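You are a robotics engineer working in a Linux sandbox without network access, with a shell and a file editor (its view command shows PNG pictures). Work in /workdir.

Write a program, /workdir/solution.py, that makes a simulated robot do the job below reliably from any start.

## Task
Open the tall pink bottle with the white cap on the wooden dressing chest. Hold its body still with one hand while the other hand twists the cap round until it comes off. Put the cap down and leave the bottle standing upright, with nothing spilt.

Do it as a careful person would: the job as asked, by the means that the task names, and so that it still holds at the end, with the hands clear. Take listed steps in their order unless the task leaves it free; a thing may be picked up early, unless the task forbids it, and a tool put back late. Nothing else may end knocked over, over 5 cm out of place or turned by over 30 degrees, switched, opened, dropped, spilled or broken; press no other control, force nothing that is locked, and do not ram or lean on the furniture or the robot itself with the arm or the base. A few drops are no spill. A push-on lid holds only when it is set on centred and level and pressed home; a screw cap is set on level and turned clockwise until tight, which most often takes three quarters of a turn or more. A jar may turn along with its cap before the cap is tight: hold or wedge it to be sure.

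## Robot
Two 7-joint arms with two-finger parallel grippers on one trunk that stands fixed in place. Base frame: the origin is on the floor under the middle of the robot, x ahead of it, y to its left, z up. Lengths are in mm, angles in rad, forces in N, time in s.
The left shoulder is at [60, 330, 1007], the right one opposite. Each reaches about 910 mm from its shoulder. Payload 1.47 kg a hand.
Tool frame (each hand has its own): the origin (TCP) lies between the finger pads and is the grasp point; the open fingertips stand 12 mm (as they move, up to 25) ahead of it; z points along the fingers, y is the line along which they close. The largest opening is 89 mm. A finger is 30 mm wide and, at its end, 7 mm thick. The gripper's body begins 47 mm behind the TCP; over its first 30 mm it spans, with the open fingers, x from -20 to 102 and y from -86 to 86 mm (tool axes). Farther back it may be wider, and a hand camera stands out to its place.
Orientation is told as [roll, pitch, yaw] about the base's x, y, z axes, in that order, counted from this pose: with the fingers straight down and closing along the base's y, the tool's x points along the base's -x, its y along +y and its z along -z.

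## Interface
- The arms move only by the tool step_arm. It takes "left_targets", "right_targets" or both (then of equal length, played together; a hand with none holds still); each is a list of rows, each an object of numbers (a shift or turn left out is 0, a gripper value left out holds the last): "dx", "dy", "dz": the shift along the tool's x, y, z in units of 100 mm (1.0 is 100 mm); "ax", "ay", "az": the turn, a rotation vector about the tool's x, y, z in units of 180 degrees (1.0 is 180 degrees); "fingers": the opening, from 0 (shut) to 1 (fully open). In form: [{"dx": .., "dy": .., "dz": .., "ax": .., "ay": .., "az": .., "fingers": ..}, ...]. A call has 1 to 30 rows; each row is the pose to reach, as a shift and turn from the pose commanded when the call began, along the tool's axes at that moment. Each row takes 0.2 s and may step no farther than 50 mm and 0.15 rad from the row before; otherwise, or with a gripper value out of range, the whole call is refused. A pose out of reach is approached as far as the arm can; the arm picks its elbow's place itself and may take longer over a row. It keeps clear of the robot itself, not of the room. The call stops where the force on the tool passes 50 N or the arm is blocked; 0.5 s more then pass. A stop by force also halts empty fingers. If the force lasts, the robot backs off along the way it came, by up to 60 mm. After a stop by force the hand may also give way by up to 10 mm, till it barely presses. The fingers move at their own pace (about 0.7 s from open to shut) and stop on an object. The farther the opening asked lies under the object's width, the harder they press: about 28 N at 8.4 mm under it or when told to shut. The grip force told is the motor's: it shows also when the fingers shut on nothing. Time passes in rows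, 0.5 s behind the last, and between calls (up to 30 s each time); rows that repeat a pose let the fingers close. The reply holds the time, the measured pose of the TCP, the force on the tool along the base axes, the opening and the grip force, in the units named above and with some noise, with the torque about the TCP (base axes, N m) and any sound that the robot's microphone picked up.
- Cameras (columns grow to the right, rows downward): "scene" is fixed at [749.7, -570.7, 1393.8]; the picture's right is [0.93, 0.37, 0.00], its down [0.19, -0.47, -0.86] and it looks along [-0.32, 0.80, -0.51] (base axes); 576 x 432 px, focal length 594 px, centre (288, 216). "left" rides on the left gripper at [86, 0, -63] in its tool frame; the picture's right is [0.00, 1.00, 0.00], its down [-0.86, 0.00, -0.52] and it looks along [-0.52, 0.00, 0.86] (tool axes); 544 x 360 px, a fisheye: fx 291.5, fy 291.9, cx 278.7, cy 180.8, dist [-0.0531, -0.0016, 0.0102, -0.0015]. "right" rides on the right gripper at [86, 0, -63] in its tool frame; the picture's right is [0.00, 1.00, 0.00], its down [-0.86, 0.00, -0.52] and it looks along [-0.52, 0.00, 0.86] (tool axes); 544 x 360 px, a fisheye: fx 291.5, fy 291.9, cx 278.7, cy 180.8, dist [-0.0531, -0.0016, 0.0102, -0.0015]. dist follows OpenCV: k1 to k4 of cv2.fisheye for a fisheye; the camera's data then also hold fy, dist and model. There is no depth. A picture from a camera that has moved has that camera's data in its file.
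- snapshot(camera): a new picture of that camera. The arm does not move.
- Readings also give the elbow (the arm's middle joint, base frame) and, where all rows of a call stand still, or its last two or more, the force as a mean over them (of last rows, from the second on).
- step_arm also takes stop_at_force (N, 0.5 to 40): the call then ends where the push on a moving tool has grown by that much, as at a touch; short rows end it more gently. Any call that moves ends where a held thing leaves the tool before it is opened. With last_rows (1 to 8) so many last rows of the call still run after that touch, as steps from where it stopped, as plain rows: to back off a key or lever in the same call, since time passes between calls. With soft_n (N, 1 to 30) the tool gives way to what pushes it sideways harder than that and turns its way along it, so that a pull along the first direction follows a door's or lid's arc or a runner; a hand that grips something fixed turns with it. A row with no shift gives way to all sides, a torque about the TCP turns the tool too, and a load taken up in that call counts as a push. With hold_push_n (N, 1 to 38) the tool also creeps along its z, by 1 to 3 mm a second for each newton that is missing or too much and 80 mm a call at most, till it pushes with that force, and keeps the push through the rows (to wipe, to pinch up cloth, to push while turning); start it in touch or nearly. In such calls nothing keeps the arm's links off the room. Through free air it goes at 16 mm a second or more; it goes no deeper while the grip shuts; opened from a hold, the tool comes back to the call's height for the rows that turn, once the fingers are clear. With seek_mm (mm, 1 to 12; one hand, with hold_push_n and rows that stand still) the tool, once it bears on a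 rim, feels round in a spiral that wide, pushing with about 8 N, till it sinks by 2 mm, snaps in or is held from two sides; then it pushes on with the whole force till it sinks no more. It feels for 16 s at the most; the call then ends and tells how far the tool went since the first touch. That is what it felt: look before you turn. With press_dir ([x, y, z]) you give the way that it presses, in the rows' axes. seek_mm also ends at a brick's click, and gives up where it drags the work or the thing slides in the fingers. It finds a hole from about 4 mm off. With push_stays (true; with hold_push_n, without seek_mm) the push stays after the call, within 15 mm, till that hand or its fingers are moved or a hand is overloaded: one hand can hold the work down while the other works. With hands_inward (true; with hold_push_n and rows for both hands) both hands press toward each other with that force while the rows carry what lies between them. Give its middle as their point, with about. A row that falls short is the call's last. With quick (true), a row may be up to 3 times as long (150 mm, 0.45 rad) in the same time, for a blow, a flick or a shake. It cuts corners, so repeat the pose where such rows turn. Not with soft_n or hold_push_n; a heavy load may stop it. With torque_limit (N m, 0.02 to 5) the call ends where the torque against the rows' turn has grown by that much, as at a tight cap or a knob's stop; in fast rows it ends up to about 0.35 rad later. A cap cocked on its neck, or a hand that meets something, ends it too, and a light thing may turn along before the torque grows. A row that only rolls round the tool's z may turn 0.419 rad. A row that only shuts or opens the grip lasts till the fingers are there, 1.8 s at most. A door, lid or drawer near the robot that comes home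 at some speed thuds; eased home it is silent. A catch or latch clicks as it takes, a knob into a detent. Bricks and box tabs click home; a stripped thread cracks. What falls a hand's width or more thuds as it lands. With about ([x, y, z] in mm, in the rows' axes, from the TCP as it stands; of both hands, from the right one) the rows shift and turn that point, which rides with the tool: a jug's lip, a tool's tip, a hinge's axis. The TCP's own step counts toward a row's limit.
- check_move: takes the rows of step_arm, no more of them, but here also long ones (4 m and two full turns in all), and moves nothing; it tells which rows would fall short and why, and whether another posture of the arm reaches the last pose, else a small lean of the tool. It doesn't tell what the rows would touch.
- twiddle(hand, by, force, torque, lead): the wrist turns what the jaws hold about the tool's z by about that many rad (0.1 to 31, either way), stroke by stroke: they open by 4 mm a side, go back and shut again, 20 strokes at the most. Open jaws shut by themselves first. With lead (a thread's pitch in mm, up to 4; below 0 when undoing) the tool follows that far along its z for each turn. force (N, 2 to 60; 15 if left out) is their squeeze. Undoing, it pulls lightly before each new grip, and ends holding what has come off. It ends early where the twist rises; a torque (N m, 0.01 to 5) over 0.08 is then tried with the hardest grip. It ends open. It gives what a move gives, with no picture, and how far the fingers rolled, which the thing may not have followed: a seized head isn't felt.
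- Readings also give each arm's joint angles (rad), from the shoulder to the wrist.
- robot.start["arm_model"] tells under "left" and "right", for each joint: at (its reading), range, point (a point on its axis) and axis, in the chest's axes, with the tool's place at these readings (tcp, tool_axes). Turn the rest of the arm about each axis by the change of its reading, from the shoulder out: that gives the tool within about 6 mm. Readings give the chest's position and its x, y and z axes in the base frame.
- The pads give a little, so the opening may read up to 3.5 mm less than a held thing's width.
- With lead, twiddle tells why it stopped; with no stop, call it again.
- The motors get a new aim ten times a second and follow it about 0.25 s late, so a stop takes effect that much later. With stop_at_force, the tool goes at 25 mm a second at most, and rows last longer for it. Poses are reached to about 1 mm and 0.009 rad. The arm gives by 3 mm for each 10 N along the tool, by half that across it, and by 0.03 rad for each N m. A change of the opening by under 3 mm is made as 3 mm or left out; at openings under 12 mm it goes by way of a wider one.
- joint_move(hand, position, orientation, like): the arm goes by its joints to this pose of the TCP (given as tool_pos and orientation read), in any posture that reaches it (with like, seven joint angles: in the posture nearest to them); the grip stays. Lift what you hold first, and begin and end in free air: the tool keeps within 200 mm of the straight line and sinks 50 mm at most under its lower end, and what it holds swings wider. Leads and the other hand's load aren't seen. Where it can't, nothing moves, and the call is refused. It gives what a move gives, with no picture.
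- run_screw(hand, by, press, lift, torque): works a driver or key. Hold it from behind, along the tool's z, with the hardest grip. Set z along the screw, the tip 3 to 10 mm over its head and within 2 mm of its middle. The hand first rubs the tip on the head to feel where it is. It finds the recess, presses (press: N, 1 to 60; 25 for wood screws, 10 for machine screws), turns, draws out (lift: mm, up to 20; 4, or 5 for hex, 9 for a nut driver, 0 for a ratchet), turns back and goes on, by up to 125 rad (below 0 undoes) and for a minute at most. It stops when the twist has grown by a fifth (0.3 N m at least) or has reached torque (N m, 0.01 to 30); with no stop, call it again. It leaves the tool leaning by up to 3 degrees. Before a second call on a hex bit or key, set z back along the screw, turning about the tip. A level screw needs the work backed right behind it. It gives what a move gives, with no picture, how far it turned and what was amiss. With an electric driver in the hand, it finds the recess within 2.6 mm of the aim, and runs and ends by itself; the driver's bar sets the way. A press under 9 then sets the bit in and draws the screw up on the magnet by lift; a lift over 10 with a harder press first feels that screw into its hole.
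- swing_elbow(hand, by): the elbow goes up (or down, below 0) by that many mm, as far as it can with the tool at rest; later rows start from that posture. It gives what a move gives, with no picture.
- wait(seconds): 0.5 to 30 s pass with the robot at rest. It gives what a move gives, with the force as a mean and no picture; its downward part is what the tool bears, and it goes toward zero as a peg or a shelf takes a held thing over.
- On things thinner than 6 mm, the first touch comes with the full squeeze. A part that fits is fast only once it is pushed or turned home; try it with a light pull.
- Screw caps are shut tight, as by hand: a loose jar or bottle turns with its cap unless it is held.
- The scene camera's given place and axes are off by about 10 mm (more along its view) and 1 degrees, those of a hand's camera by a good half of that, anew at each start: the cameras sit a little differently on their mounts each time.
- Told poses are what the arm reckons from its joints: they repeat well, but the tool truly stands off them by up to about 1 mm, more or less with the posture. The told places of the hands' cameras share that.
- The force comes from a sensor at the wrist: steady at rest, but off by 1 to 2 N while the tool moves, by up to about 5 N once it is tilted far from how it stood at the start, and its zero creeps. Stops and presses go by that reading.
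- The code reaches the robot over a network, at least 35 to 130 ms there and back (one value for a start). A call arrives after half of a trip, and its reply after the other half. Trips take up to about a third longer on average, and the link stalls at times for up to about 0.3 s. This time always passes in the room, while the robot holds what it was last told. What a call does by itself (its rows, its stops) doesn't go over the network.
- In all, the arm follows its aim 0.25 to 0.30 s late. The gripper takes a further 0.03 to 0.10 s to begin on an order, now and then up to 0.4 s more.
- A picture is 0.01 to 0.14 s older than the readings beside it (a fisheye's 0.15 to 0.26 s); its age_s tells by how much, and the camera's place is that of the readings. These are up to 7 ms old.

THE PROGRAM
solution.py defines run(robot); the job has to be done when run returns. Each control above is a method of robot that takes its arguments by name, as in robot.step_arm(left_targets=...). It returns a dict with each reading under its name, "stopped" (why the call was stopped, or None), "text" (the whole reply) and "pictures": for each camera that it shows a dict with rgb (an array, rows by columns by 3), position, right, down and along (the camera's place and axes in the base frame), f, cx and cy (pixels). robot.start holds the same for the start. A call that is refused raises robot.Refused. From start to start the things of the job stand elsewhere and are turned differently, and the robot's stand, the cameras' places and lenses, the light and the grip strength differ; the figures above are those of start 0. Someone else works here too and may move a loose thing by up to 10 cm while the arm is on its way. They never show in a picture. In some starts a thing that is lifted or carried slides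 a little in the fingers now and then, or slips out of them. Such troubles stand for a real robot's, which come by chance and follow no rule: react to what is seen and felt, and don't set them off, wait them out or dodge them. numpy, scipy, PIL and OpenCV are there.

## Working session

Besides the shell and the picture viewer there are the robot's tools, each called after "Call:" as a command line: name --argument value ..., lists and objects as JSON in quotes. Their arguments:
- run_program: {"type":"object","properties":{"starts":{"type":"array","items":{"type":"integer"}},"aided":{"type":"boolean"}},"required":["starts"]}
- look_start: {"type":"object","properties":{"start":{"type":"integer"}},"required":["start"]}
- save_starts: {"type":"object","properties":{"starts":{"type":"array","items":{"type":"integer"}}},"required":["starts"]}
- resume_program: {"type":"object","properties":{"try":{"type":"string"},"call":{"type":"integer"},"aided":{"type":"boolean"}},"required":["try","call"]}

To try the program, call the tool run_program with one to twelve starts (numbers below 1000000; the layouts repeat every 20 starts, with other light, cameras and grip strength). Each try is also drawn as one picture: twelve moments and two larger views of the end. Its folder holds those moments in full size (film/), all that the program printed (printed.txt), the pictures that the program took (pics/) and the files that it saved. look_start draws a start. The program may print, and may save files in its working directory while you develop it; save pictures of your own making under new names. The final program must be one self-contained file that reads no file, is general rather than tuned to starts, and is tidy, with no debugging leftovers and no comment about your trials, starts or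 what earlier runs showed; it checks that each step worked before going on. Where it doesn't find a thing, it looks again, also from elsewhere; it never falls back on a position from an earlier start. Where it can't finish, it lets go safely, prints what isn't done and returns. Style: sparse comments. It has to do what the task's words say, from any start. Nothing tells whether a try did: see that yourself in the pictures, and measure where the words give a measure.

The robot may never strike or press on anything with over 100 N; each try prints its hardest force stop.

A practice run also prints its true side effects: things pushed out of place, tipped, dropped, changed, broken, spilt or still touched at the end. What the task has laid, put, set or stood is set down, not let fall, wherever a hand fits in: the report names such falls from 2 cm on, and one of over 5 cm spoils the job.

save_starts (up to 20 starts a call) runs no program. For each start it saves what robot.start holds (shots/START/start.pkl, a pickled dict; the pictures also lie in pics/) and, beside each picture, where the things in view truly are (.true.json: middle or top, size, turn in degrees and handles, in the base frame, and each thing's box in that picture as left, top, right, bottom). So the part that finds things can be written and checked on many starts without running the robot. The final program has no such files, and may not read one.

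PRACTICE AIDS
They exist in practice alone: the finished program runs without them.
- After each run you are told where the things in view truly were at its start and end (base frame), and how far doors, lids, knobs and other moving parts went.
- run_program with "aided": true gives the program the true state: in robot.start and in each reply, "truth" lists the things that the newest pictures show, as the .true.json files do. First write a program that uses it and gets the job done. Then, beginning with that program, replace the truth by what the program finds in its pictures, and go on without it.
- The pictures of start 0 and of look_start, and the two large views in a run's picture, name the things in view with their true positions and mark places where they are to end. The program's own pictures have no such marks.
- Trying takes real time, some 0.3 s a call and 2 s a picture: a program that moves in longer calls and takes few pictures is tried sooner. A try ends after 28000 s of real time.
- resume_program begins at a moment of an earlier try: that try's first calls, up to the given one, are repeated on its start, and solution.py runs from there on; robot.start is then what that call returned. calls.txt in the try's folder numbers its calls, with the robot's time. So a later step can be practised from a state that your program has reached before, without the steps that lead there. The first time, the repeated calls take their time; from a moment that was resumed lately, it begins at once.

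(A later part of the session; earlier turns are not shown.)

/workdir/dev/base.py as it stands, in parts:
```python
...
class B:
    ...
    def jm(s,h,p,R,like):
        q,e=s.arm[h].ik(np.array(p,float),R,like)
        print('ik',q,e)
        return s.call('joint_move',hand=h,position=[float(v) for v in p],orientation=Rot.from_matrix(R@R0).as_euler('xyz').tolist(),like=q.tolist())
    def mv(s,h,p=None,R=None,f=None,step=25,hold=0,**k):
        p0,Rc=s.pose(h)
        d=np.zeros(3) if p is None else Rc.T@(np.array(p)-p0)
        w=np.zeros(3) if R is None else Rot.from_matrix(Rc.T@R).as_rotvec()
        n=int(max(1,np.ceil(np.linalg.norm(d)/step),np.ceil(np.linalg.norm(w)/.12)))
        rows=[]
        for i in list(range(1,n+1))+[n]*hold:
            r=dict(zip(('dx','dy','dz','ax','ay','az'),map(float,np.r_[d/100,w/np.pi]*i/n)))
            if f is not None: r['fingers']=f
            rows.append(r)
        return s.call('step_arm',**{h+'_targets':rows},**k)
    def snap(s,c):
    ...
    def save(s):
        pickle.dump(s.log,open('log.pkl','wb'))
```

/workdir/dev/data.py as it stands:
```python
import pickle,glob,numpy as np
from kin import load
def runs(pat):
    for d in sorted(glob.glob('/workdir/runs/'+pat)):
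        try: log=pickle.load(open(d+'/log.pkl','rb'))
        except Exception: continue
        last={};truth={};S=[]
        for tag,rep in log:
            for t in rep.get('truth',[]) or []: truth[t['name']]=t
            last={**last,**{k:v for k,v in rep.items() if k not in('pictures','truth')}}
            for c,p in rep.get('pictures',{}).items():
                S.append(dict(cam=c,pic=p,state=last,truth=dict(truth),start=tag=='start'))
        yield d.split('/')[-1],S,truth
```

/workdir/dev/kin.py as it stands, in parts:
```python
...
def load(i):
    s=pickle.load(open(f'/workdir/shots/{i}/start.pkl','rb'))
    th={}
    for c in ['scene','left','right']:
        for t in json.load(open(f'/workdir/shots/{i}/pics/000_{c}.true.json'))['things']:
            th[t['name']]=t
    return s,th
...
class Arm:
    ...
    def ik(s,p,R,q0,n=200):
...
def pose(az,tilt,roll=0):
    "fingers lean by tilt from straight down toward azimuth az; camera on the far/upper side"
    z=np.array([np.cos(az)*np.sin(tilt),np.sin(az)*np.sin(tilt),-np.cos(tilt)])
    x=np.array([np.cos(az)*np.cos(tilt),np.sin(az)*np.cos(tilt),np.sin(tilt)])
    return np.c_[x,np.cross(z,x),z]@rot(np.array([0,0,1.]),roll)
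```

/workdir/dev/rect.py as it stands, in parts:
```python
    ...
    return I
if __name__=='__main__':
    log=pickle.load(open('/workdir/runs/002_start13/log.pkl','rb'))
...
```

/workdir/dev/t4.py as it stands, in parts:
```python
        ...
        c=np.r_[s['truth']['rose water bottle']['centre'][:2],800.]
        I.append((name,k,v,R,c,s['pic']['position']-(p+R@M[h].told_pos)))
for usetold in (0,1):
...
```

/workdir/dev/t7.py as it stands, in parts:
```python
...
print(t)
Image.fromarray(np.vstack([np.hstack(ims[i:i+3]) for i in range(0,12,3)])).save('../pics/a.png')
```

View /workdir/pics/a.png

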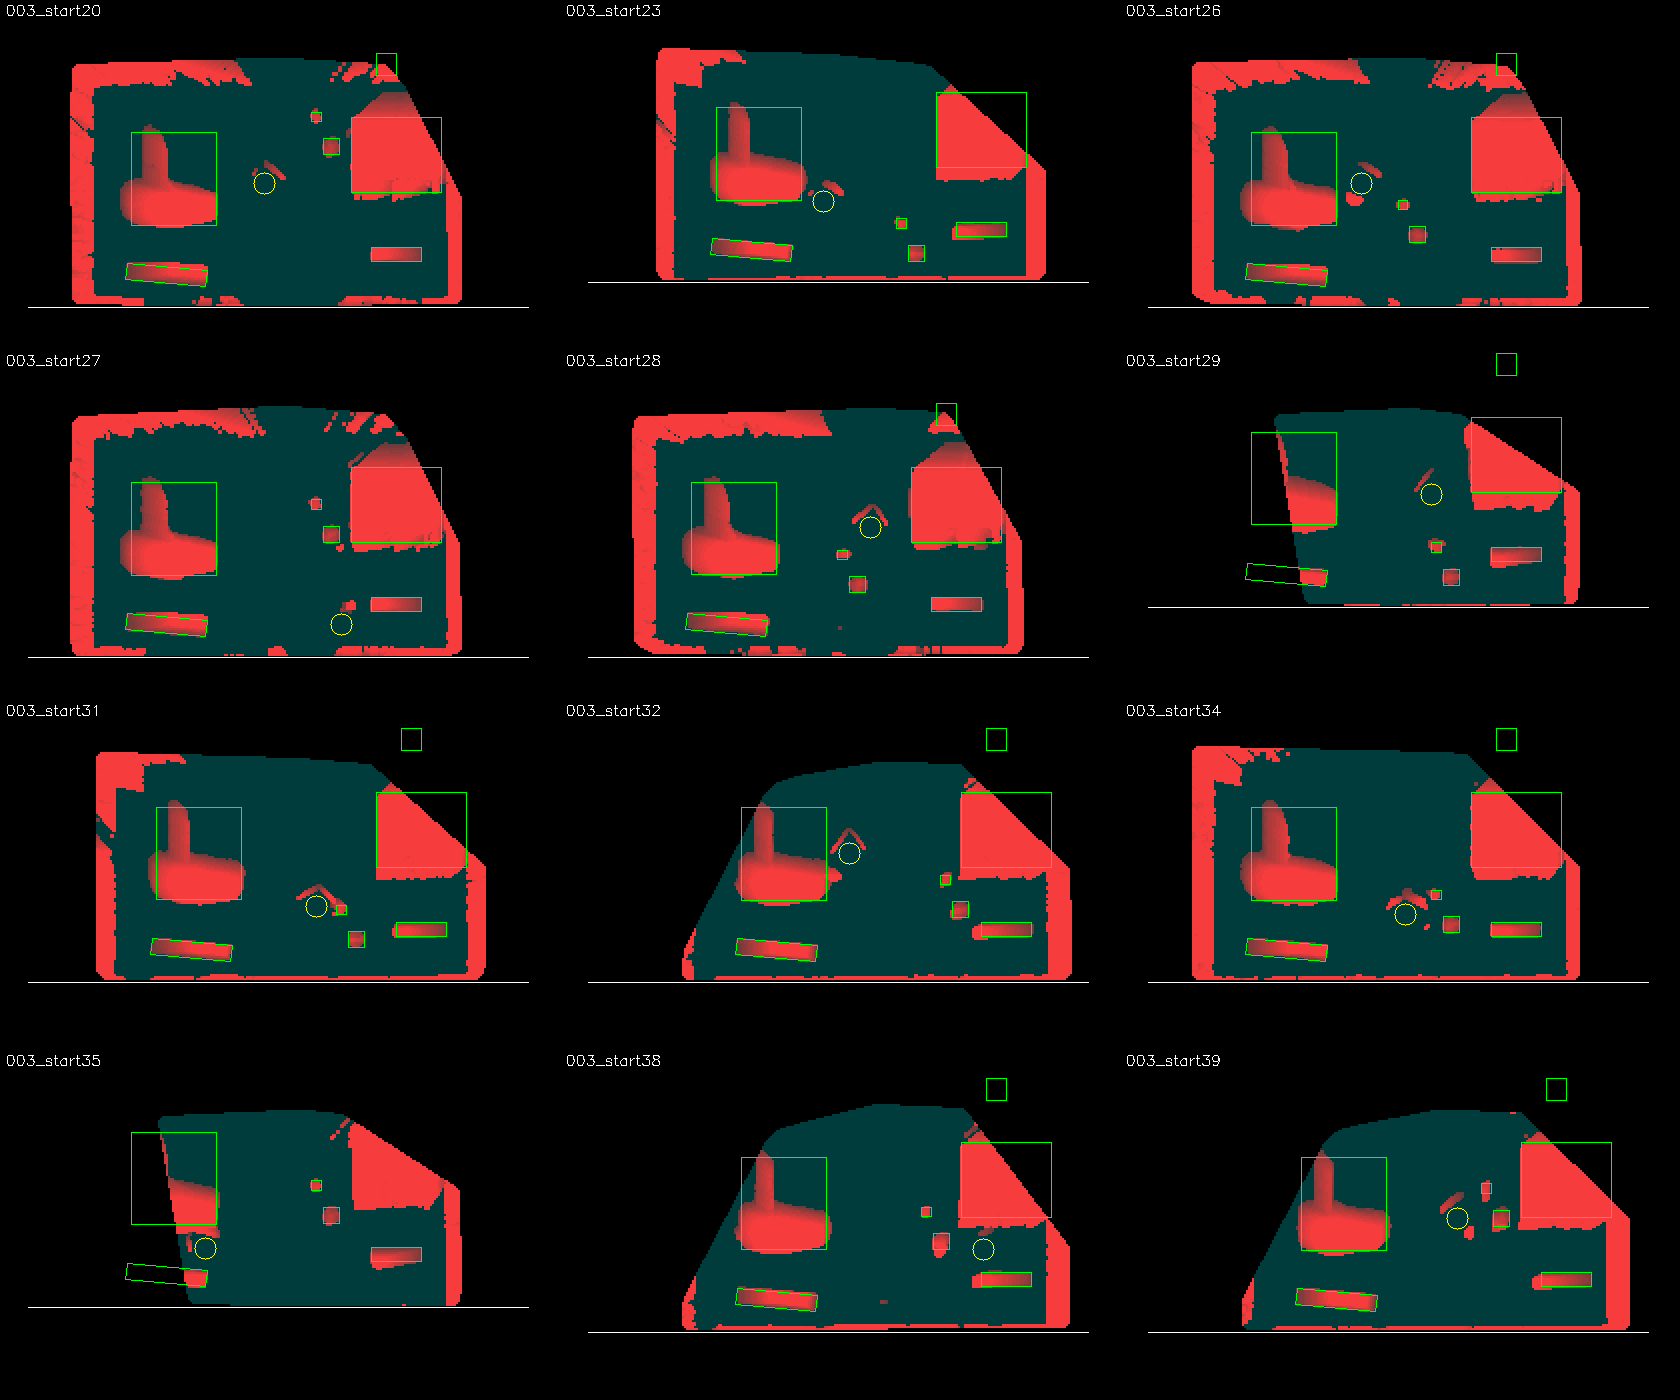

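```bash
cd /workdir/dev; cat > t8.py <<'EOF'
from kin import *
np.set_printoptions(precision=2,suppress=True,linewidth=170)
s,_=load(0);A=Arm(s,'right')
for z in (824,940,970,1000,1030,1060):
    for d in range(760,560,-10):
        p=np.array([60+d*np.cos(.5),-330+d*np.sin(.5),z]);q,e=A.ik(p,pose(.5,0),[.5,.5,0,2,0,1.4,0],80)
        if e<1:print(z,d,q);break
print(A.rng)
for i in range(20):
    s,t=load(i)
    print(i,{k.split()[-1][:4]:v['centre'][:2] for k,v in t.items() if any(w in k for w in('polish','lipst','comb')) or k=='rose water bottle'})
EOF
python3 t8.py; cat ../runs/002_start13/printed.txt | cut -c1-900 | sed -n 1,60p | grep -n -i -A1 "twiddle" | head -20
```

```text
824 720 [ 0.5   1.21  0.    0.55 -0.    1.38 -0.  ]
940 700 [ 0.5   1.11  0.    0.4  -0.    1.63  0.  ]
970 690 [ 0.5   1.04  0.    0.44 -0.    1.66 -0.  ]
1000 680 [ 0.5   1.02  0.    0.4  -0.    1.72  0.  ]
1030 660 [ 0.5   0.82  0.    0.67 -0.    1.66 -0.  ]
1060 650 [ 0.5   0.84  0.    0.53 -0.    1.77 -0.  ]
[[-3.05  3.05]
 [-2.02  2.06]
 [-3.05  3.05]
 [-0.05  3.16]
 [-3.05  3.05]
 [-1.66  3.11]
 [-3.05  3.05]]
0 {'bott': [730.0, 28.0], 'comb': [548.0, 225.0]}
1 {'bott': [576.0, -18.0], 'comb': [598.0, 125.0]}
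2 {'bott': [659.0, 77.0]}
3 {'bott': [591.0, -155.0], 'comb': [598.0, 175.0], 'lips': [651.0, -125.0]}
4 {'bott': [645.0, -123.0], 'comb': [648.0, 175.0]}
5 {'bott': [675.0, -8.0], 'comb': [648.0, 175.0]}
6 {'bott': [628.0, -38.0], 'comb': [548.0, 225.0], 'lips': [688.0, -8.0]}
7 {'bott': [548.0, -125.0], 'comb': [548.0, 225.0]}
8 {'bott': [628.0, -37.0], 'comb': [548.0, 225.0], 'lips': [688.0, -7.0]}
9 {'bott': [643.0, -105.0], 'comb': [648.0, 225.0], 'lips': [703.0, -75.0]}
10 {'bott': [743.0, -18.0], 'comb': [648.0, 125.0]}
11 {'bott': [618.0, -155.0], 'comb': [598.0, 175.0], 'lips': [678.0, -125.0]}
12 {'bott': [678.0, -243.0], 'comb': [598.0, 125.0]}
13 {'bott': [678.0, -194.0], 'comb': [598.0, 175.0]}
14 {'bott': [648.0, -105.0], 'comb': [598.0, 225.0], 'lips': [708.0, -75.0]}
15 {'bott': [701.0, 147.0]}
16 {'bott': [650.0, -155.0], 'lips': [710.0, -125.0], 'comb': [648.0, 175.0]}
17 {'bott': [637.0, 11.0], 'comb': [548.0, 225.0]}
18 {'bott': [698.0, -289.0], 'comb': [598.0, 125.0]}
19 {'bott': [760.0, -117.0], 'comb': [598.0, 125.0]}
39:== twiddle {'hand': 'right', 'by': -3.0, 'force': 30, 'torque': 2.0, 'lead': -3.0} real 34.4 [] stopped None
40-   t: 40.0 | left_tool_pos: [562.2, -3.4, 867.6] | left_orientation: [-2.649, 1.571, -0.038] | left_contact_force: [0.5, -0.2, 0.6] | left_mean force: [0.35, -0.4, 0.79] | left_torque: [-0.05, 0.07, 0.01] | left_width: 45.1 | left_grasp_force: 27.9 | left_joint angles: [1.609, 1.6, -1.117, 2.246, 0.438, -1.246, 1.222] | left_elbow: [95.9, 36.0, 975.1] | right_tool_pos: [561.2, -2.9, 939.5] | right_orientation: [0.002, 0.0, -0.139] | right_contact_force: [-0.1, -0.4, 0.1] | right_mean force: [0.16, -0.11, 0.04] | right_torque: [0.05, -0.01, 0.0] | right_width: 47.2 | right_grasp_force: 0.0 | right_joint angles: [0.087, 0.538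, 0.644, 1.501, -0.333, 1.211, -2.222] | right_elbow: [242.9, -282.1, 1237.1] | fingers rolled: -3.002 | strokes: 2
--
43:== twiddle {'hand': 'right', 'by': -3.0, 'force': 30, 'torque': 2.0, 'lead': -3.0} real 56.8 [] stopped it has come off its thread and is still held
44-   t: 56.3 | left_tool_pos: [562.1, -3.4, 867.6] | left_orientation: [-2.117, 1.571, 0.494] | left_contact_force: [0.2, 0.0, 0.9] | left_torque: [0.0, 0.13, 0.0] | left_width: 45.1 | left_grasp_force: 27.7 | left_joint angles: [1.609, 1.6, -1.117, 2.248, 0.436, -1.246, 1.222] | left_elbow: [95.9, 36.0, 975.1] | right_tool_pos: [561.2, -2.8, 946.3] | right_orientation: [0.003, -0.002, 0.559] | right_contact_force: [0.1, -0.1, 0.3] | right_torque: [0.01, 0.02, 0.01] | right_width: 31.5 | right_grasp_force: 27.3 | right_joint angles: [0.012, 0.567, 0.756, 1.484, -0.396, 1.248, -2.885] | right_elbow: [249.1, -292.1, 1233.9] | fingers rolled: -2.793 | strokes: 2 | stopped: it has come off its thread and is still held
--
47:== twiddle {'hand': 'right', 'by': -3.0, 'force': 30, 'torque': 2.0, 'lead': -3.0} real 97.2 [] stopped it has come off its thread and is still held
48-   t: 83.5 | left_tool_pos: [562.4, -3.9, 867.5] | left_orientation: [-0.555, 1.569, 2.065] | left_contact_force: [1.1, 0.3, 0.8] | left_torque: [-0.04, 0.14, 0.02] | left_width: 44.1 | left_grasp_force: 24.9 | left_joint angles: [1.614, 1.595, -1.115, 2.25, 0.435, -1.236, 1.216] | left_elbow: [94.0, 36.1, 977.0] | right_tool_pos: [561.3, -2.3, 952.9] | right_orientation: [0.0, 0.0, 0.417] | right_contact_force: [-0.7, -0.8, 0.2] | right_torque: [-0.03, 0.03, 0.0] | right_width: 31.5 | right_grasp_force: 27.9 | right_joint angles: [0.042, 0.553, 0.721, 1.47, -0.372, 1.258, -2.758] | right_elbow: [246.0, -287.9, 1236.1] | fingers rolled: -3.002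 | strokes: 3 | stopped: it has come off its thread and is still held
--
51:== twiddle {'hand': 'right', 'by': -3.0, 'force': 30, 'torque': 2.0, 'lead': -3.0} real 58.6 [] stopped it has come off its thread and is still held
52-   t: 99.5 | left_tool_pos: [562.3, -3.8, 867.5] | left_orientation: [-0.799, 1.567, 1.821] | left_contact_force: [-0.1, -0.1, 0.7] | left_torque: [0.01, 0.11, 0.03] | left_width: 44.4 | left_grasp_force: 25.5 | left_joint angles: [1.616, 1.595, -1.115, 2.25, 0.435, -1.234, 1.215] | left_elbow: [94.0, 36.1, 977.0] | right_tool_pos: [564.4, -1.1, 957.8] | right_orientation: [0.0, -0.002, 0.4] | right_contact_force: [-0.1, 0.3, -0.1] | right_torque: [-0.05, 0.01, 0.0] | right_width: 31.1 | right_grasp_force: 27.5 | right_joint angles: [0.056, 0.557, 0.707, 1.442, -0.367, 1.274, -2.747] | right_elbow: [247.1, -285.0, 1234.8] | fingers rolled: -2.094 | strokes: 2 | stopped: it has come off its thread and is still held
```

```bash
cd /workdir/dev; cat > main.py <<'EOF'
"""Opens the pink bottle: the left hand holds its body, the right hand twists the cap off.

The twisting hand has to stand upright over the cap and the holding hand has to lie level,
so the bottle is first carried to a free place near the front edge unless it stands at one.
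Lengths are in mm, angles in rad, places in the base frame.
"""

import cv2
import numpy as np
from scipy import ndimage, sparse
from scipy.optimize import least_squares
from scipy.sparse.csgraph import dijkstra
from scipy.spatial.transform import Rotation

TOP_Z = 800.0
BODY_R, CAP_R, HEIGHT, CAP_HEIGHT = 23.0, 15.8, 131.0, 17.0
OPEN = 89.0
SHOULDERS = {"left": np.array([60.0, 330.0]), "right": np.array([60.0, -330.0])}
UPRIGHT_REACH = 670.0
HOLD_HEIGHT, HOLD_BACK = 58.0, 7.0
TWIST_HEIGHT = HEIGHT + 7.0
DOWN = np.diag([-1.0, 1.0, -1.0])
UP = np.array([0.0, 0.0, 1.0])
CELL = 4.0

# (x, y of the right hand, y of the left hand, lean)
LOOKOUTS = [(560, -190, 150, 0.545), (640, -260, 200, 0.85), (500, -330, 60, 0.6)]
LOOKOUT_Z = 1210.0


class Trouble(Exception):
    """The job cannot go on."""


class Lost(Exception):
    """The bottle is not where it was expected and has to be looked for again."""


def unit(v):
    return v / (np.linalg.norm(v, axis=-1, keepdims=True) + 1e-9)


def turn(rotvec):
    return Rotation.from_rotvec(rotvec).as_matrix()


def ramp(v, low, high):
    return np.clip((v - low) / (high - low), 0, 1)


def lattice(*axes):
    return np.stack(np.meshgrid(*axes, indexing="ij"), -1)


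def ring(radius, z, angles):
    return np.stack(np.broadcast_arrays(radius * np.cos(angles), radius * np.sin(angles), z), -1)


def bearing(v):
    return np.arctan2(v[..., 1], v[..., 0])


def reach(hand, pos):
    return np.linalg.norm(pos[..., :2] - SHOULDERS[hand], axis=-1)


def aim(heading, lean):
    """Tool axes with the fingers leaning from straight down toward heading, camera on that side."""
    return turn(heading * UP) @ turn([0, np.pi - lean, 0]) @ turn(np.pi * UP)


FLOOR_PLAN = lattice(np.arange(400, 1100, CELL), np.arange(-560, 560, CELL))


def at_height(z):
    return np.dstack([FLOOR_PLAN, np.full(FLOOR_PLAN.shape[:2], z)])


# ---------------------------------------------------------------- cameras


def sample(image, px, outside=np.nan):
    if image.ndim == 3:
        return np.stack([sample(image[..., c], px, outside) for c in range(image.shape[2])], -1)
    return ndimage.map_coordinates(image, [px[..., 1], px[..., 0]], order=1, cval=outside)


def fisheye(lens, pts):
    r = np.hypot(pts[..., 0], pts[..., 1]) + 1e-9
    t = np.minimum(np.arctan2(r, pts[..., 2]), 1.5)
    bent = t * np.polyval(np.r_[lens["dist"][::-1], 1.0], t * t) / r
    return pts[..., :2] * bent[..., None] * [lens["f"], lens["fy"]] + [lens["cx"], lens["cy"]]


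def outline(project, pts, tangents):
    px = project(pts)
    t = unit(project(pts + 0.1 * tangents) - px)
    return px, np.c_[t[:, 1], -t[:, 0]]


def find_edges(image, px, normal, span, strength):
    """The strongest edge along each normal, with a weight."""
    steps = np.arange(-span - 1, span + 1.01, 0.5)
    line = sample(image, px[:, None] + steps[:, None] * normal[:, None])
    rise = np.nan_to_num(strength(line[:, 4:] - line[:, :-4]))
    k = np.clip(rise.argmax(1), 1, rise.shape[1] - 2)
    a, b, c = (rise[np.arange(len(k)), k + d] for d in (-1, 0, 1))
    shift = steps[k + 2] + 0.5 * np.clip((c - a) / (2 * (2 * b - a - c) + 1e-9), -1, 1)
    return px + shift[:, None] * normal, normal, np.clip(b, 0, 1)


def edge_errors(px, found, normal, weight):
    e = 2 * ((px - found) * normal).sum(1)
    return weight * e / (1 + e * e / 4) ** 0.25


class Mount:
    """The camera's true seat on the hand, found from the outline of the open fingers."""

    FINGER_EDGES = [
        ((-14.1, 0, -21), (-14.1, 0, 8.5), 10),
        ((-11.1, 0, 11.5), (13.1, 0, 11.5), 10),
        ((16.1, 1.5, 10.7), (16.1, 5.5, 10.7), 4),
        ((16.1, 7, 8.5), (16.1, 7, -2), 6),
        ((8.7, 13.5, -9), (8.7, 13.5, -23), 6),
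    ]
    SPREAD = np.array([4.5] * 3 + [0.006] * 3)

    def __init__(self, pic, pos, rot, width):
        self.lens = pic
        self.told_pos = rot.T @ (pic["position"] - pos)
        self.told_axes = rot.T @ np.c_[pic["right"], pic["down"], pic["along"]]
        pts = np.vstack([np.linspace(a, b, n) for a, b, n in self.FINGER_EDGES]) + [0, width / 2, 0]
        tangents = np.vstack([[unit(np.subtract(b, a))] * n for a, b, n in self.FINGER_EDGES])
        self.points = np.vstack([pts, pts * [1, -1, 1]])
        self.tangents = np.vstack([tangents, tangents * [-1, 1, -1]])
        self.images = []
        self.refine(pic)

    def seat(self, error):
        return self.told_pos + error[:3], self.told_axes @ turn(error[3:])

    def fingers(self, error):
        pos, axes = self.seat(error)
        return outline(lambda p: fisheye(self.lens, (p - pos) @ axes), self.points, self.tangents)

    def refine(self, pic):
        self.images.append(ndimage.gaussian_filter(pic["rgb"].max(2).astype(float), 0.7))
        shifts = lattice(*[np.arange(-18, 18.1, 2)] * 3).reshape(-1, 1, 3)
        px = fisheye(self.lens, (self.points - self.told_pos - shifts) @ self.told_axes)
        step = 3 * self.fingers(np.zeros(6))[1]
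        score = 0
        for image in self.images:
            contrast = np.log((sample(image, px + step, 0) + 10) / (sample(image, px - step, 0) + 10))
            score += np.clip(contrast, -0.7, 0.7).mean(1)
        error = np.r_[shifts[score.argmax(), 0], 0, 0, 0]
        for span in (6, 4, 3, 2, 2):
            seen = [find_edges(image, *self.fingers(error), span, lambda d: d / 25) for image in self.images]

            def misfit(e):
                px = self.fingers(e)[0]
                return np.concatenate([edge_errors(px, *s) / len(seen) ** 0.5 for s in seen] + [e / self.SPREAD])

            error = least_squares(misfit, error, x_scale=self.SPREAD, max_nfev=8).x
        self.pos, self.axes = self.seat(error)


class View:
    """A hand camera's picture, with its colours judged against the wood of the top."""

    def __init__(self, pic, pos, axes, wood_tone=None):
        self.lens, self.pos, self.axes = pic, pos, axes
        self.rgb = cv2.GaussianBlur(pic["rgb"].astype(np.float32), (0, 0), 0.8) + 4
        r, g, b = np.moveaxis(np.log(self.rgb), 2, 0)
        tone = np.dstack([r - g, g - b, (r + g) / 2])
        if wood_tone is None:
            middle = lattice(np.arange(600, 900, 6.0), np.arange(-300, 300, 6.0), [TOP_Z]).reshape(-1, 3)
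            wood_tone = np.nanmedian(sample(tone, self.project(middle)), 0)
        self.wood_tone = wood_tone
        red, yellow, light = np.moveaxis(tone - wood_tone, 2, 0).astype(np.float32)
        around = cv2.morphologyEx(light, cv2.MORPH_CLOSE, np.ones((35, 35), np.uint8))
        self.pink = ramp(red - yellow, 0.18, 0.32) * ramp(red, 0, 0.07) * ramp(light, -1.2, -0.8)
        self.white = ramp(-red, 0.02, 0.08) * ramp(red, -0.5, -0.35) * ramp(-yellow, 0.06, 0.14) * ramp(light, -0.5, 0)
        self.wood = 1.0 * ((yellow > -0.16) & (red - yellow < 0.17) & (red > -0.09) & (light > np.maximum(around - 1, -1.6)))
        self.lit_wood = self.wood * (light > -0.5) * (yellow > -0.1)

    def project(self, pts):
        return fisheye(self.lens, (pts - self.pos) @ self.axes)

    def share(self, mask, pts):
        """The mean of a mask over those points (last axis but one) that are in the picture."""
        values = sample(mask, self.project(pts))
        return np.nansum(values, -1) / np.maximum(np.isfinite(values).sum(-1), values.shape[-1] / 2)


# ---------------------------------------------------------------- the bottle


def bottle_score(view, feet):
    """How well a white cap over a pink body fits the picture, for each place of the foot."""
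    facing = bearing(view.pos - feet)[:, None]
    feet = feet[:, None]
    cap = ring(10, HEIGHT - 4, np.arange(6) * np.pi / 3)
    beside = ring(27, HEIGHT, facing + [-2.4, -1.6, 1.6, 2.4, np.pi])
    body = np.hstack([ring(BODY_R - 2, z, facing + [-1.0, 0, 1.0]) for z in (88, 76, 8)])
    white, halo = view.share(view.white, feet + cap), view.share(view.white, feet + beside)
    return white * (1 - halo / 2) * view.share(view.pink, feet + body)


def bottle_contour(view, foot):
    dist, facing = np.hypot(*(view.pos - foot)[:2]), bearing(view.pos - foot)
    cap, body = np.arccos(np.minimum([CAP_R / dist, BODY_R / dist], 1))
    far = facing + np.linspace(cap, 2 * np.pi - cap, 20)
    pts, tangents = [ring(CAP_R, HEIGHT - 0.3, far)], [ring(1, 0, far + np.pi / 2)]
    if dist > 2 * BODY_R:
        near = facing + 0.8 * np.linspace(-body, body, 8)
        pts.append(ring(BODY_R, 5, near))
        tangents.append(ring(1, 0, near + np.pi / 2))
        for side in (-1, 1):
            pts.append(ring(CAP_R, np.linspace(116, 128, 4), facing + side * cap))
            pts.append(ring(BODY_R, np.linspace(10, 80, 10), facing + side * body))
            tangents.append(np.tile(UP, (14, 1)))
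    return np.vstack(pts), np.vstack(tangents)


def fit_bottle(views, guess, spread, only_cap=False):
    foot = guess
    for span in (7, 5, 3, 2, 2):
        seen = []
        for view in views:
            pts, tangents = bottle_contour(view, foot)
            use = pts[:, 2] > (HEIGHT - CAP_HEIGHT if only_cap else 0)
            px, normal = outline(view.project, foot + pts[use], tangents[use])
            edges = find_edges(view.rgb, px, normal, span, lambda d: np.linalg.norm(d, axis=-1) / 30)
            seen.append((view, pts[use], edges))

        def misfit(f):
            return np.concatenate([edge_errors(v.project(f + pts), *e) for v, pts, e in seen] + [(f - guess) / spread])

        foot = least_squares(misfit, foot, max_nfev=10).x
    return foot


def search_bottle(views):
    feet = at_height(TOP_Z).reshape(-1, 3)
    score = sum(bottle_score(view, feet) for view in views)
    if score.max() < 0.55:
        return None
    foot = feet[score.argmax()]
    return fit_bottle([v for v in views if bottle_score(v, foot[None])[0] > 0.1], foot, np.array([10, 10, 1.0]))


def confirm_bottle(view, guess, within, only_cap=False):
    """The foot's exact place from a close view; raises Lost if it is not near the guess."""
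    steps = np.arange(-within, within + 0.1, 1.0)
    shifts = lattice(steps, steps, [0.0]).reshape(-1, 3)
    score = bottle_score(view, guess + shifts)
    if score.max() < 0.3:
        raise Lost("the bottle is not where it was")
    good = score > 0.85 * score.max()
    start = guess + shifts[good][np.linalg.norm(shifts[good], axis=1).argmin()]
    return fit_bottle([view], start, np.array([3, 3, 1.0]), only_cap)


# ---------------------------------------------------------------- the chest's top


def cell_of(pos):
    index = np.round((pos[..., :2] - FLOOR_PLAN[0, 0]) / CELL).astype(int)
    return tuple(np.moveaxis(np.clip(index, 0, np.array(FLOOR_PLAN.shape[:2]) - 1), -1, 0))


def clearance(taken):
    return ndimage.distance_transform_edt(~taken) * CELL - CELL / 2


class Top:
    """A floor plan of the chest's top: its front edge and what stands on it besides the bottle."""

    # Discs (along the fingers, across, radius) that cover the level hand and its way in.
    HOLDER = np.array([(0, side * 45, 18) for side in (-1, 1)]
                      + [(back, side, 30) for back in range(-45, -260, -25) for side in (-58, -20, 20, 58)], float)
    # Discs (tool x, tool y, radius) that cover the low parts of the upright hand.
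    TWISTER = np.array([(0, 0, 38), (0, -52, 22), (0, 52, 22), (45, 0, 25), (82, 0, 22), (-40, 0, 22)], float)

    def __init__(self, views, foot):
        self.find_front(views[:2])
        masks = [self.without_bottle(view, foot) for view in views]
        self.taken = np.zeros(FLOOR_PLAN.shape[:2], bool)
        for height in np.arange(2, 95, 8.0):
            pts = at_height(TOP_Z + height)
            wood, other = 0, 0
            for view, mask in zip(views, masks):
                landing = pts + (pts - view.pos) * height / (view.pos[2] - TOP_Z - height)
                value = sample(mask, view.project(pts))
                wood += value > 0.5
                other += (value <= 0.5) & (self.inset(landing) > 12)
            self.taken |= ndimage.binary_opening((wood == 0) & (other >= 2), np.ones((2, 2)))
        self.free = clearance(self.taken)

    def find_front(self, views):
        lit = np.all([sample(v.lit_wood, v.project(at_height(TOP_Z))) > 0.5 for v in views], 0)
        lit = ndimage.binary_opening(lit, iterations=2)
        columns = lit.sum(0) > 20
        if columns.sum() < 50:
            raise Lost("the chest's top is not in view")
        x, y = FLOOR_PLAN[lit.argmax(0), np.arange(lit.shape[1])][columns].T
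        lines = lattice(np.arange(400, 700, 2.0), np.linspace(-0.15, 0.15, 31)).reshape(-1, 2)
        off = x - lines[:, :1] - lines[:, 1:] * y
        self.front = lines[np.exp(-(off / 4) ** 2).sum(1).argmax()] - [CELL / 2, 0]

    def inset(self, pos):
        return pos[..., 0] - self.front[0] - self.front[1] * pos[..., 1]

    @staticmethod
    def without_bottle(view, foot):
        angles = np.arange(16) * np.pi / 8
        pts = np.vstack([ring(BODY_R + 3, 0, angles), ring(BODY_R + 3, 88, angles), ring(CAP_R + 3, HEIGHT + 2, angles)])
        hull = cv2.convexHull(view.project(foot + pts).round().astype(np.int32))
        return np.where(cv2.fillConvexPoly(np.zeros(view.wood.shape, np.uint8), hull, 1), np.nan, view.wood)

    @staticmethod
    def gap(free, places, heading, discs):
        offsets = discs[:, :2] @ turn(heading * UP)[:2, :2].T
        return (free[cell_of(places[..., None, :2] + offsets)] - discs[:, 2]).min(-1)

    def holder_heading(self, places):
        """The best way in for the holding hand at each place, and the room that it has there."""
        headings = np.radians([-30, -40, -20, -50, -10])
        gaps = np.array([np.minimum(self.gap(self.free, places, h, self.HOLDER), 15) for h in headings])
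        return headings[gaps.argmax(0)], gaps.max(0)

    def suits(self, foot):
        return 40 < self.inset(foot) < 76 and reach("right", foot) < UPRIGHT_REACH and self.holder_heading(foot)[1] > 6

    def plan_carry(self, foot):
        """The way to the best place to work at, and the bottle's least distance from things along it."""
        inset, gap = self.inset(FLOOR_PLAN), self.free - BODY_R
        cost = (1 + 30 * ramp(gap, 30, 0) ** 3 + 60 * (gap < 2) + 30 * (inset < 45)).ravel()
        nodes = np.arange(cost.size).reshape(gap.shape)
        links = [(nodes[1:], nodes[:-1], 1), (nodes[:, 1:], nodes[:, :-1], 1),
                 (nodes[1:, 1:], nodes[:-1, :-1], 2 ** 0.5), (nodes[1:, :-1], nodes[:-1, 1:], 2 ** 0.5)]
        a, b, length = (np.concatenate(part) for part in zip(*[(p.ravel(), q.ravel(), np.full(p.size, d)) for p, q, d in links]))
        graph = sparse.csr_matrix((length * CELL * (cost[a] + cost[b]) / 2, (a, b)), (cost.size, cost.size))
        effort, previous = dijkstra(graph, False, nodes[cell_of(foot)], True)

        allowed = (abs(inset - 60) < 7) & (gap > 10) & (reach("right", FLOOR_PLAN) < UPRIGHT_REACH - 5)
        places = FLOOR_PLAN[allowed]
        room = self.holder_heading(places)[1]
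        if not (room > 6).any():
            raise Lost("there is no free place to work at")
        merit = (np.minimum(gap[allowed], 60) + 4 * room - 1000 * (room <= 6) - 0.05 * effort[nodes[allowed]]
                 - 0.4 * np.maximum(reach("right", places) - 620, 0) - 0.2 * np.maximum(-80 - places[:, 1], 0))
        way = [nodes[allowed][merit.argmax()]]
        while previous[way[-1]] >= 0:
            way.append(previous[way[-1]])
        way = np.vstack([foot[:2], FLOOR_PLAN.reshape(-1, 2)[way[::-1]]])
        way = ndimage.gaussian_filter1d(np.pad(way, ((6, 6), (0, 0)), "edge"), 1.5, 0)
        gaps = gap[cell_of(way)]
        return way, (gaps.min() if gaps.min() < gaps[0] - 2 else np.inf)

    def plan_cap(self, foot, holder_heading, headings):
        """A free place for the cap, and the index of the heading that gives the hand most room there."""
        offsets = (FLOOR_PLAN - foot[:2]) @ turn(holder_heading * UP)[:2, :2]
        along, across = offsets[..., 0], abs(offsets[..., 1])
        holder = (along < 25) & (across < 45) | (along < -20) & (across < 80)
        free = clearance(self.taken | holder)
        places = FLOOR_PLAN[(self.inset(FLOOR_PLAN) > 45) & (reach("right", FLOOR_PLAN) < UPRIGHT_REACH + 5) & (free > 40)]
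        if not len(places):
            raise Trouble("there is no free place for the cap")
        gaps = np.array([self.gap(free, places, h, self.TWISTER * [1, -1, 1]) for h in headings])
        merit = np.minimum(gaps, 25) - 0.04 * np.linalg.norm(places - foot[:2], axis=1) + 0.1 * np.minimum(self.inset(places), 90)
        which, place = np.unravel_index((merit - 0.5 * np.arange(len(headings))[:, None]).argmax(), merit.shape)
        return np.r_[places[place], foot[2]], which


# ---------------------------------------------------------------- the hands


class Hand:
    def __init__(self, robot, name, readings):
        self.robot, self.name, self.readings = robot, name, readings
        self.mount = Mount(robot.start["pictures"][name], self.pos, self.rot, self.width)
        self.wood_tone = None
        self.carrying = False

    @property
    def pos(self):
        return np.array(self.readings[self.name + "_tool_pos"])

    @property
    def rot(self):
        return Rotation.from_euler("xyz", self.readings[self.name + "_orientation"]).as_matrix() @ DOWN

    @property
    def width(self):
        return self.readings[self.name + "_width"]

    def call(self, control, **args):
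        reply = getattr(self.robot, control)(**args)
        self.readings.update(reply)
        return reply["stopped"]

    def play(self, rows, **options):
        return self.call("step_arm", **{self.name + "_targets": rows}, **options)

    def follow(self, way, rot=None, pace=45.0, **options):
        """Moves the TCP smoothly along the points of way; returns why it was stopped, or None."""
        way = np.vstack([self.pos, way])
        first_rot = self.rot
        swing = Rotation.from_matrix(first_rot.T @ (first_rot if rot is None else rot)).as_rotvec()
        run = np.r_[0, np.cumsum(np.linalg.norm(np.diff(way, axis=0), axis=1))]
        n = int(max(run[-1] / pace, np.linalg.norm(swing) / 0.13)) + 3
        speed = np.minimum(np.minimum(np.arange(n), np.arange(n)[::-1]) + 1, 3)
        for part in np.array_split(np.cumsum(speed) / speed.sum(), (n + 29) // 30):
            pos, axes, rows = self.pos, self.rot, []
            for s in part:
                shift = axes.T @ ([np.interp(s * run[-1], run, way[:, k]) for k in range(3)] - pos)
                angle = Rotation.from_matrix(axes.T @ first_rot @ turn(s * swing)).as_rotvec()
                rows.append(dict(zip(("dx", "dy", "dz", "ax", "ay", "az"), np.r_[shift / 100, angle / np.pi].tolist())))
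            stopped = self.play(rows, **options)
            if stopped:
                return stopped
        return None if np.linalg.norm(self.pos - way[-1]) < 5 else "it fell short"

    def move(self, pos, rot=None, **options):
        stopped = self.follow(pos, rot, **options)
        if stopped:
            raise Lost(f"the {self.name} hand was stopped: {stopped}")

    def swing_to(self, pos, rot, like):
        orientation = Rotation.from_matrix(rot @ DOWN).as_euler("xyz").tolist()
        stopped = self.call("joint_move", hand=self.name, position=[float(v) for v in pos], orientation=orientation, like=like)
        if stopped or np.linalg.norm(self.pos - pos) > 10:
            raise Lost(f"the {self.name} arm did not arrive: {stopped}")

    def back_off(self, distance, **options):
        self.move(self.pos - distance * self.rot[:, 2], **options)

    def set_fingers(self, width):
        self.play([{"fingers": min(width / OPEN, 1.0)}] * 2)

    def holds(self, radius):
        return -5 < self.width - 2 * radius < 2.5 and self.readings[self.name + "_grasp_force"] > 5

    def set_down(self, depth, opening):
        """Lowers what it carries until that bears on something, and lets go."""
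        stopped = self.follow(self.pos - depth * UP, pace=3.0, stop_at_force=3.0)
        self.set_fingers(opening)
        self.carrying = False
        return stopped

    def look(self, calibrate=False):
        self.call("wait", seconds=0.5)
        pic = self.robot.snapshot(camera=self.name)["pictures"][self.name]
        if calibrate:
            self.mount.refine(pic)
        view = View(pic, self.pos + self.rot @ self.mount.pos, self.rot @ self.mount.axes, self.wood_tone)
        self.wood_tone = view.wood_tone
        return view


# ---------------------------------------------------------------- the job


class Job:
    def __init__(self, robot):
        readings = dict(robot.start)
        self.robot = robot
        self.left, self.right = Hand(robot, "left", readings), Hand(robot, "right", readings)
        self.top = self.foot = self.heading = None
        self.to_do = ["hold the bottle", "twist the cap off", "put the cap down", "leave the bottle standing"]

    def work(self):
        for step in (self.secure_bottle, self.twist_cap_off, self.put_cap_down, self.leave_bottle):
            step()
            self.to_do.pop(0)

    def secure_bottle(self):
        for _ in range(7):
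            try:
                hand = self.study_top()
                if not self.top.suits(self.foot):
                    self.carry_bottle(hand)
                self.hold_body(hand)
                return
            except Lost as why:
                print(f"Looking again: {why}.")
                self.let_go()
        raise Trouble("the bottle could not be taken hold of")

    def go_to_lookouts(self, x, right_y, left_y, lean):
        for hand, y in ((self.right, right_y), (self.left, left_y)):
            if hand.pos[2] < 1050:
                hand.move(np.r_[hand.pos[:2], 1070])
            hand.swing_to([x, y, LOOKOUT_Z], aim(0, lean), [0.3, -0.2, 0.05, 1.77, -0.2, 1.07, 0.4])

    def study_top(self):
        """Finds the bottle and maps the top; ends with the returned hand ready to take the cap."""
        views = []
        for lookout in LOOKOUTS:
            self.go_to_lookouts(*lookout)
            views += [self.right.look(calibrate=True), self.left.look(calibrate=True)]
            foot = search_bottle(views)
            if foot is not None:
                break
        else:
            raise Trouble("no upright pink bottle with a white cap is in view")
        far = reach("right", foot) > max(830, reach("left", foot))
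        hand = self.left if far else self.right
        rot = aim(bearing(foot[:2] - SHOULDERS[hand.name]), np.radians(np.interp(reach(hand.name, foot), [820, 900], [45, 62])))
        hand.move(foot + (HEIGHT - 3) * UP - 110 * rot[:, 2], rot)
        views.append(hand.look())
        self.foot = confirm_bottle(views[-1], foot, 10)
        self.top = Top(views, self.foot)
        return hand

    def carry_bottle(self, hand):
        way, gap = self.top.plan_carry(self.foot)
        lift = 14 if gap > 4 else 105
        grip = (HEIGHT - 3) * UP
        hand.move(self.foot + grip - 45 * hand.rot[:, 2], pace=20)
        self.foot = confirm_bottle(hand.look(), self.foot, 6)
        hand.move(self.foot + grip, pace=10, stop_at_force=8)
        hand.set_fingers(0)
        if not hand.holds(CAP_R):
            raise Lost("the fingers missed the cap")
        hand.carrying = True
        hand.move(hand.pos + lift * UP, pace=15)
        hand.move(np.c_[way, np.full(len(way), hand.pos[2])], pace=14)
        if lift > 14:
            hand.move(hand.pos - (lift - 14) * UP, pace=15)
        hand.set_down(25, OPEN)
        self.foot = np.r_[hand.pos[:2], self.foot[2]]
        hand.back_off(110, pace=25)
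        self.foot = confirm_bottle(hand.look(), self.foot, 12)
        if not self.top.suits(self.foot):
            raise Lost("the bottle is not at the place to work at")

    def hold_body(self, carrier):
        left, right = self.left, self.right
        self.heading = self.top.holder_heading(self.foot)[0]
        rot = aim(self.heading, np.pi / 2)
        if carrier is right:
            right.move([self.foot[0] - 40, self.foot[1] - 150, 1130], aim(0, 0.3))
        grip = HOLD_HEIGHT * UP - HOLD_BACK * rot[:, 2]
        ready = self.foot + grip - 90 * rot[:, 2]
        left.move(ready + 170 * UP, rot)
        left.move(ready, rot, pace=30)
        self.foot = confirm_bottle(left.look(), self.foot, 8)
        left.move(self.foot + grip, rot, pace=10, stop_at_force=8)
        self.foot = confirm_bottle(left.look(), self.foot, 6, only_cap=True)
        if np.linalg.norm(self.foot + grip - left.pos) > 1.2:
            left.move(self.foot + grip, rot)
        left.set_fingers(0)
        if not left.holds(BODY_R):
            raise Lost("the fingers missed the bottle's body")
        self.foot = confirm_bottle(left.look(), self.foot, 4, only_cap=True)

    def twist_cap_off(self):
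        right = self.right
        rot = aim(bearing(self.foot[:2] - SHOULDERS["right"]), 0)
        right.move(self.foot + (TWIST_HEIGHT + 62) * UP, rot)
        seen = fit_bottle([right.look()], self.foot, np.array([3, 3, 0.1]), only_cap=True)
        cap = (self.foot + seen) / 2 if np.linalg.norm(seen - self.foot) < 4 else self.foot
        right.set_fingers(2 * CAP_R + 20)
        right.move(cap + TWIST_HEIGHT * UP, rot, pace=10, stop_at_force=8)
        right.set_fingers(0)
        if not right.holds(CAP_R):
            raise Trouble("the fingers missed the cap")
        for _ in range(4):
            right.call("twiddle", hand="right", by=-9.0, force=30, torque=2.0, lead=-3.0)
            if not self.left.holds(BODY_R):
                raise Trouble("the bottle left the holding hand")
            if right.holds(CAP_R):
                right.carrying = True
                if not right.follow(right.pos + 26 * UP, pace=5, stop_at_force=6):
                    break
        else:
            raise Trouble("the cap did not come off")

    def put_cap_down(self):
        right = self.right
        wrist = right.readings["right_joint angles"][6]
        rolls = sorted((r for r in np.arange(-3, 3.1, 0.5) if abs(wrist + r) < 2.3), key=abs)
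        headings = bearing(right.rot[:, 0]) - np.array(rolls)
        place, which = self.top.plan_cap(self.foot, self.heading, headings)
        rot = aim(headings[which], 0)
        right.move(np.r_[place[:2], right.pos[2]], rot, pace=25)
        rest = place + (TWIST_HEIGHT - HEIGHT + CAP_HEIGHT) * UP
        right.move(rest + 20 * UP, rot, pace=25)
        right.set_down(30, 2 * CAP_R + 16)
        right.back_off(150, pace=30)
        right.look()

    def leave_bottle(self):
        left = self.left
        left.set_fingers(OPEN)
        left.back_off(110, pace=20)
        left.look()

    def let_go(self):
        for hand in (self.right, self.left):
            if hand.carrying:
                hand.set_down(hand.pos[2] - TOP_Z, OPEN)
            elif hand.width < OPEN - 3:
                hand.set_fingers(OPEN)
            if hand.pos[2] < TOP_Z + HEIGHT + 60:
                hand.follow(hand.pos - 100 * hand.rot[:, 2], pace=20)


def run(robot):
    job = Job(robot)
    try:
        job.work()
        print("Done: the cap is off and put down, and the bottle stands upright.")
    except (Trouble, Lost, robot.Refused) as why:
        print(f"Gave up: {why}. Not done: {', '.join(job.to_do)}.")
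        job.let_go()
EOF
cat > wrap.py <<'EOF'


_run = run


class _Spy:
    def __init__(s, r):
        s._r = r; s.start = r.start; s.Refused = r.Refused; s.log = [('start', {}, r.start)]

    def __getattr__(s, n):
        def f(**k):
            try:
                rep = getattr(s._r, n)(**k)
            except s._r.Refused as e:
                s.log.append((n, k, {'refused': str(e)})); raise
            s.log.append((n, k, rep)); return rep
        return f


def run(robot):
    import pickle
    spy = _Spy(robot); notes = []
    G = globals()
    def tap(owner, name):
        old = owner[name] if isinstance(owner, dict) else getattr(owner, name)
        def new(*a, **k):
            out = old(*a, **k); notes.append((len(spy.log), name, out)); return out
        if isinstance(owner, dict): owner[name] = new
        else: setattr(owner, name, new)
    for n in ('fit_bottle',): tap(G, n)
    for n in ('plan_carry', 'plan_cap'): tap(Top, n)
    try:
        _run(spy)
    finally:
        pickle.dump((spy.log, notes), open('log2.pkl', 'wb'))
EOF
cat > t9.py <<'EOF'
from main import *
from data import runs
from PIL import Image
import time,kin
np.set_printoptions(precision=1,suppress=True,linewidth=170)
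assert np.allclose(aim(.3,.7),kin.pose(.3,.7))
def tp(st,h): return np.array(st[h+'_tool_pos']),Rotation.from_euler('xyz',st[h+'_orientation']).as_matrix()@DOWN
def draw(top,foot,way=None,hd=None,cap=None,ch=None,name=''):
    im=np.dstack([top.taken*200,(top.inset(FLOOR_PLAN)>0)*60,(top.inset(FLOOR_PLAN)>0)*60]).astype('u1')
    im=cv2.resize(im,None,fx=2,fy=2,interpolation=0)
    P=lambda p:(int((p[1]+560)/2+1),int((p[0]-400)/2+1))
    cv2.circle(im,P(foot),11,(255,255,0));w=foot
    if way is not None:
        cv2.polylines(im,[np.array([P(p) for p in way])],False,(255,255,0));w=way[-1];cv2.circle(im,P(w),11,(255,0,255))
    if hd is not None:
        for d in Top.HOLDER:cv2.circle(im,P(w[:2]+turn(hd*UP)[:2,:2]@d[:2]),int(d[2]/2),(0,160,255))
    if cap is not None:
        for d in Top.TWISTER:cv2.circle(im,P(cap[:2]+turn(ch*UP)[:2,:2]@d[:2]),int(d[2]/2),(0,255,0))
    im=im[::-1,::-1].copy();cv2.putText(im,name,(5,15),0,.5,(255,255,255));return im
if __name__=='__main__':
  ims=[]
  for name,S,truth in runs('003_*'):
    M={};V=[];W={};t0=time.time()
    S=[s for s in S if s['cam']!='scene'][:5]
    for k,s in enumerate(S):
        h=s['cam'];p,R=tp(s['state'],h)
        if h not in M:M[h]=Mount(s['pic'],p,R,s['state'][h+'_width']);continue
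        if k<4:M[h].refine(s['pic'])
        v=View(s['pic'],p+R@M[h].pos,R@M[h].axes,W.get(h));W[h]=v.wood_tone;V.append(v)
    own=View(s['pic'],v.pos,v.axes).wood_tone
    c=np.r_[truth['rose water bottle']['centre'][:2],800.]
    f=search_bottle(V[:2]);f2=confirm_bottle(V[2],f,10);top=Top(V,f2)
    way=None;gap=0;w=f2
    if not top.suits(f2):way,gap=top.plan_carry(f2);w=np.r_[way[-1],800]
    hd,room=top.holder_heading(w);H=np.arange(-1.5,2.6,.5);cap,k=top.plan_cap(w,hd,H)
    print(name[4:],f-c,f2-c,(own-v.wood_tone)*100,top.front-[truth['comb']['centre'][0]-65,0],'gap %.0f'%gap,w,'%.0f %.0f'%(np.degrees(hd),room),cap,'%.1fs'%(time.time()-t0))
    ims.append(draw(top,f2,way,hd,cap,H[k],name))
  Image.fromarray(np.vstack([np.hstack(ims[i:i+3]) for i in range(0,12,3)])).save('../pics/a.png')
EOF
python3 t9.py
```

```text
start20 [1.7 0.4 0.5] [ 0.9  0.7 -0.1] [  1.1   1.4 -17.1] [7. 0.] gap 71 [556.  28. 800.] -10 15 [628. -68. 800.] 1.1s
start23 [ 0.5 -0.4  2.3] [0.3 2.8 1.1] [  0.6   0.6 -16.9] [9. 0.] gap inf [604. -36. 800.] -30 15 [ 704. -160.  800.] 1.1s
start26 [ 1.5 -1.1  0. ] [ 0.6  0.3 -0.1] [  1.    0.8 -24.5] [7. 0.] gap inf [556.  36. 800.] -10 15 [ 548. -104.  800.] 1.1s
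start27 [ 1.2  0.5 -0.6] [ 0.7  0.9 -0.6] [0.  0.4 5.5] [7. 0.] gap 0 [ 548.7 -124.1  799.4] -30 15 [624.   16.  799.4] 1.1s
start28 [ 1.9 -0.9  3.2] [ 0.6  0.8 -0.3] [ 0.4  0.7 -6.8] [11.  0.] gap inf [ 548. -100.  800.] -30 15 [608.  60. 800.] 1.2s
start29 [ 2.5  1.2 -1. ] [ 0.6  1.3 -1.6] [  0.5  -0.8 -28.7] [9. 0.] gap 27 [648. -20. 800.] -40 15 [ 704. -132.  800.] 1.1s
start31 [2.3 0.1 0.8] [ 1.6  1.2 -0.6] [ 0.2  0.3 -3.7] [9. 0.] gap inf [608. -52. 800.] -30 15 [ 676. -176.  800.] 1.1s
start32 [ 1.1 -0.1 -0.1] [ 0.5 -0.3 -1. ] [  0.6  -0.4 -30.4] [9. 0.] gap inf [608. -64. 800.] -10 15 [ 700. -116.  800.] 1.2s
start34 [ 1.6 -0.2  2.2] [ 0.9  0.9 -0.3] [0.2 0.8 0.5] [9. 0.] gap inf [596. -16. 800.] -30 15 [ 588. -156.  800.] 1.2s
start35 [ 0.7 -0.5  0.1] [ 0.3 -0.2  0.5] [  0.5   0.4 -29.2] [7. 0.] gap inf [644. -80. 800.] -30 15 [ 692. -140.  800.] 1.1s
start38 [2.5 2.6 5.1] [1.1 0.6 0.6] [-0.4 -1.  13.1] [11.  0.] gap 18 [608. -80. 800.] -20 15 [ 612. -216.  800.] 1.1s
start39 [ 2.2  0.9 -0.5] [ 1.9 -0.7 -0.6] [  0.5  -0.2 -15.4] [9. 0.] gap inf [608. -80. 800.] -20 15 [ 652. -200.  800.] 1.2s
```

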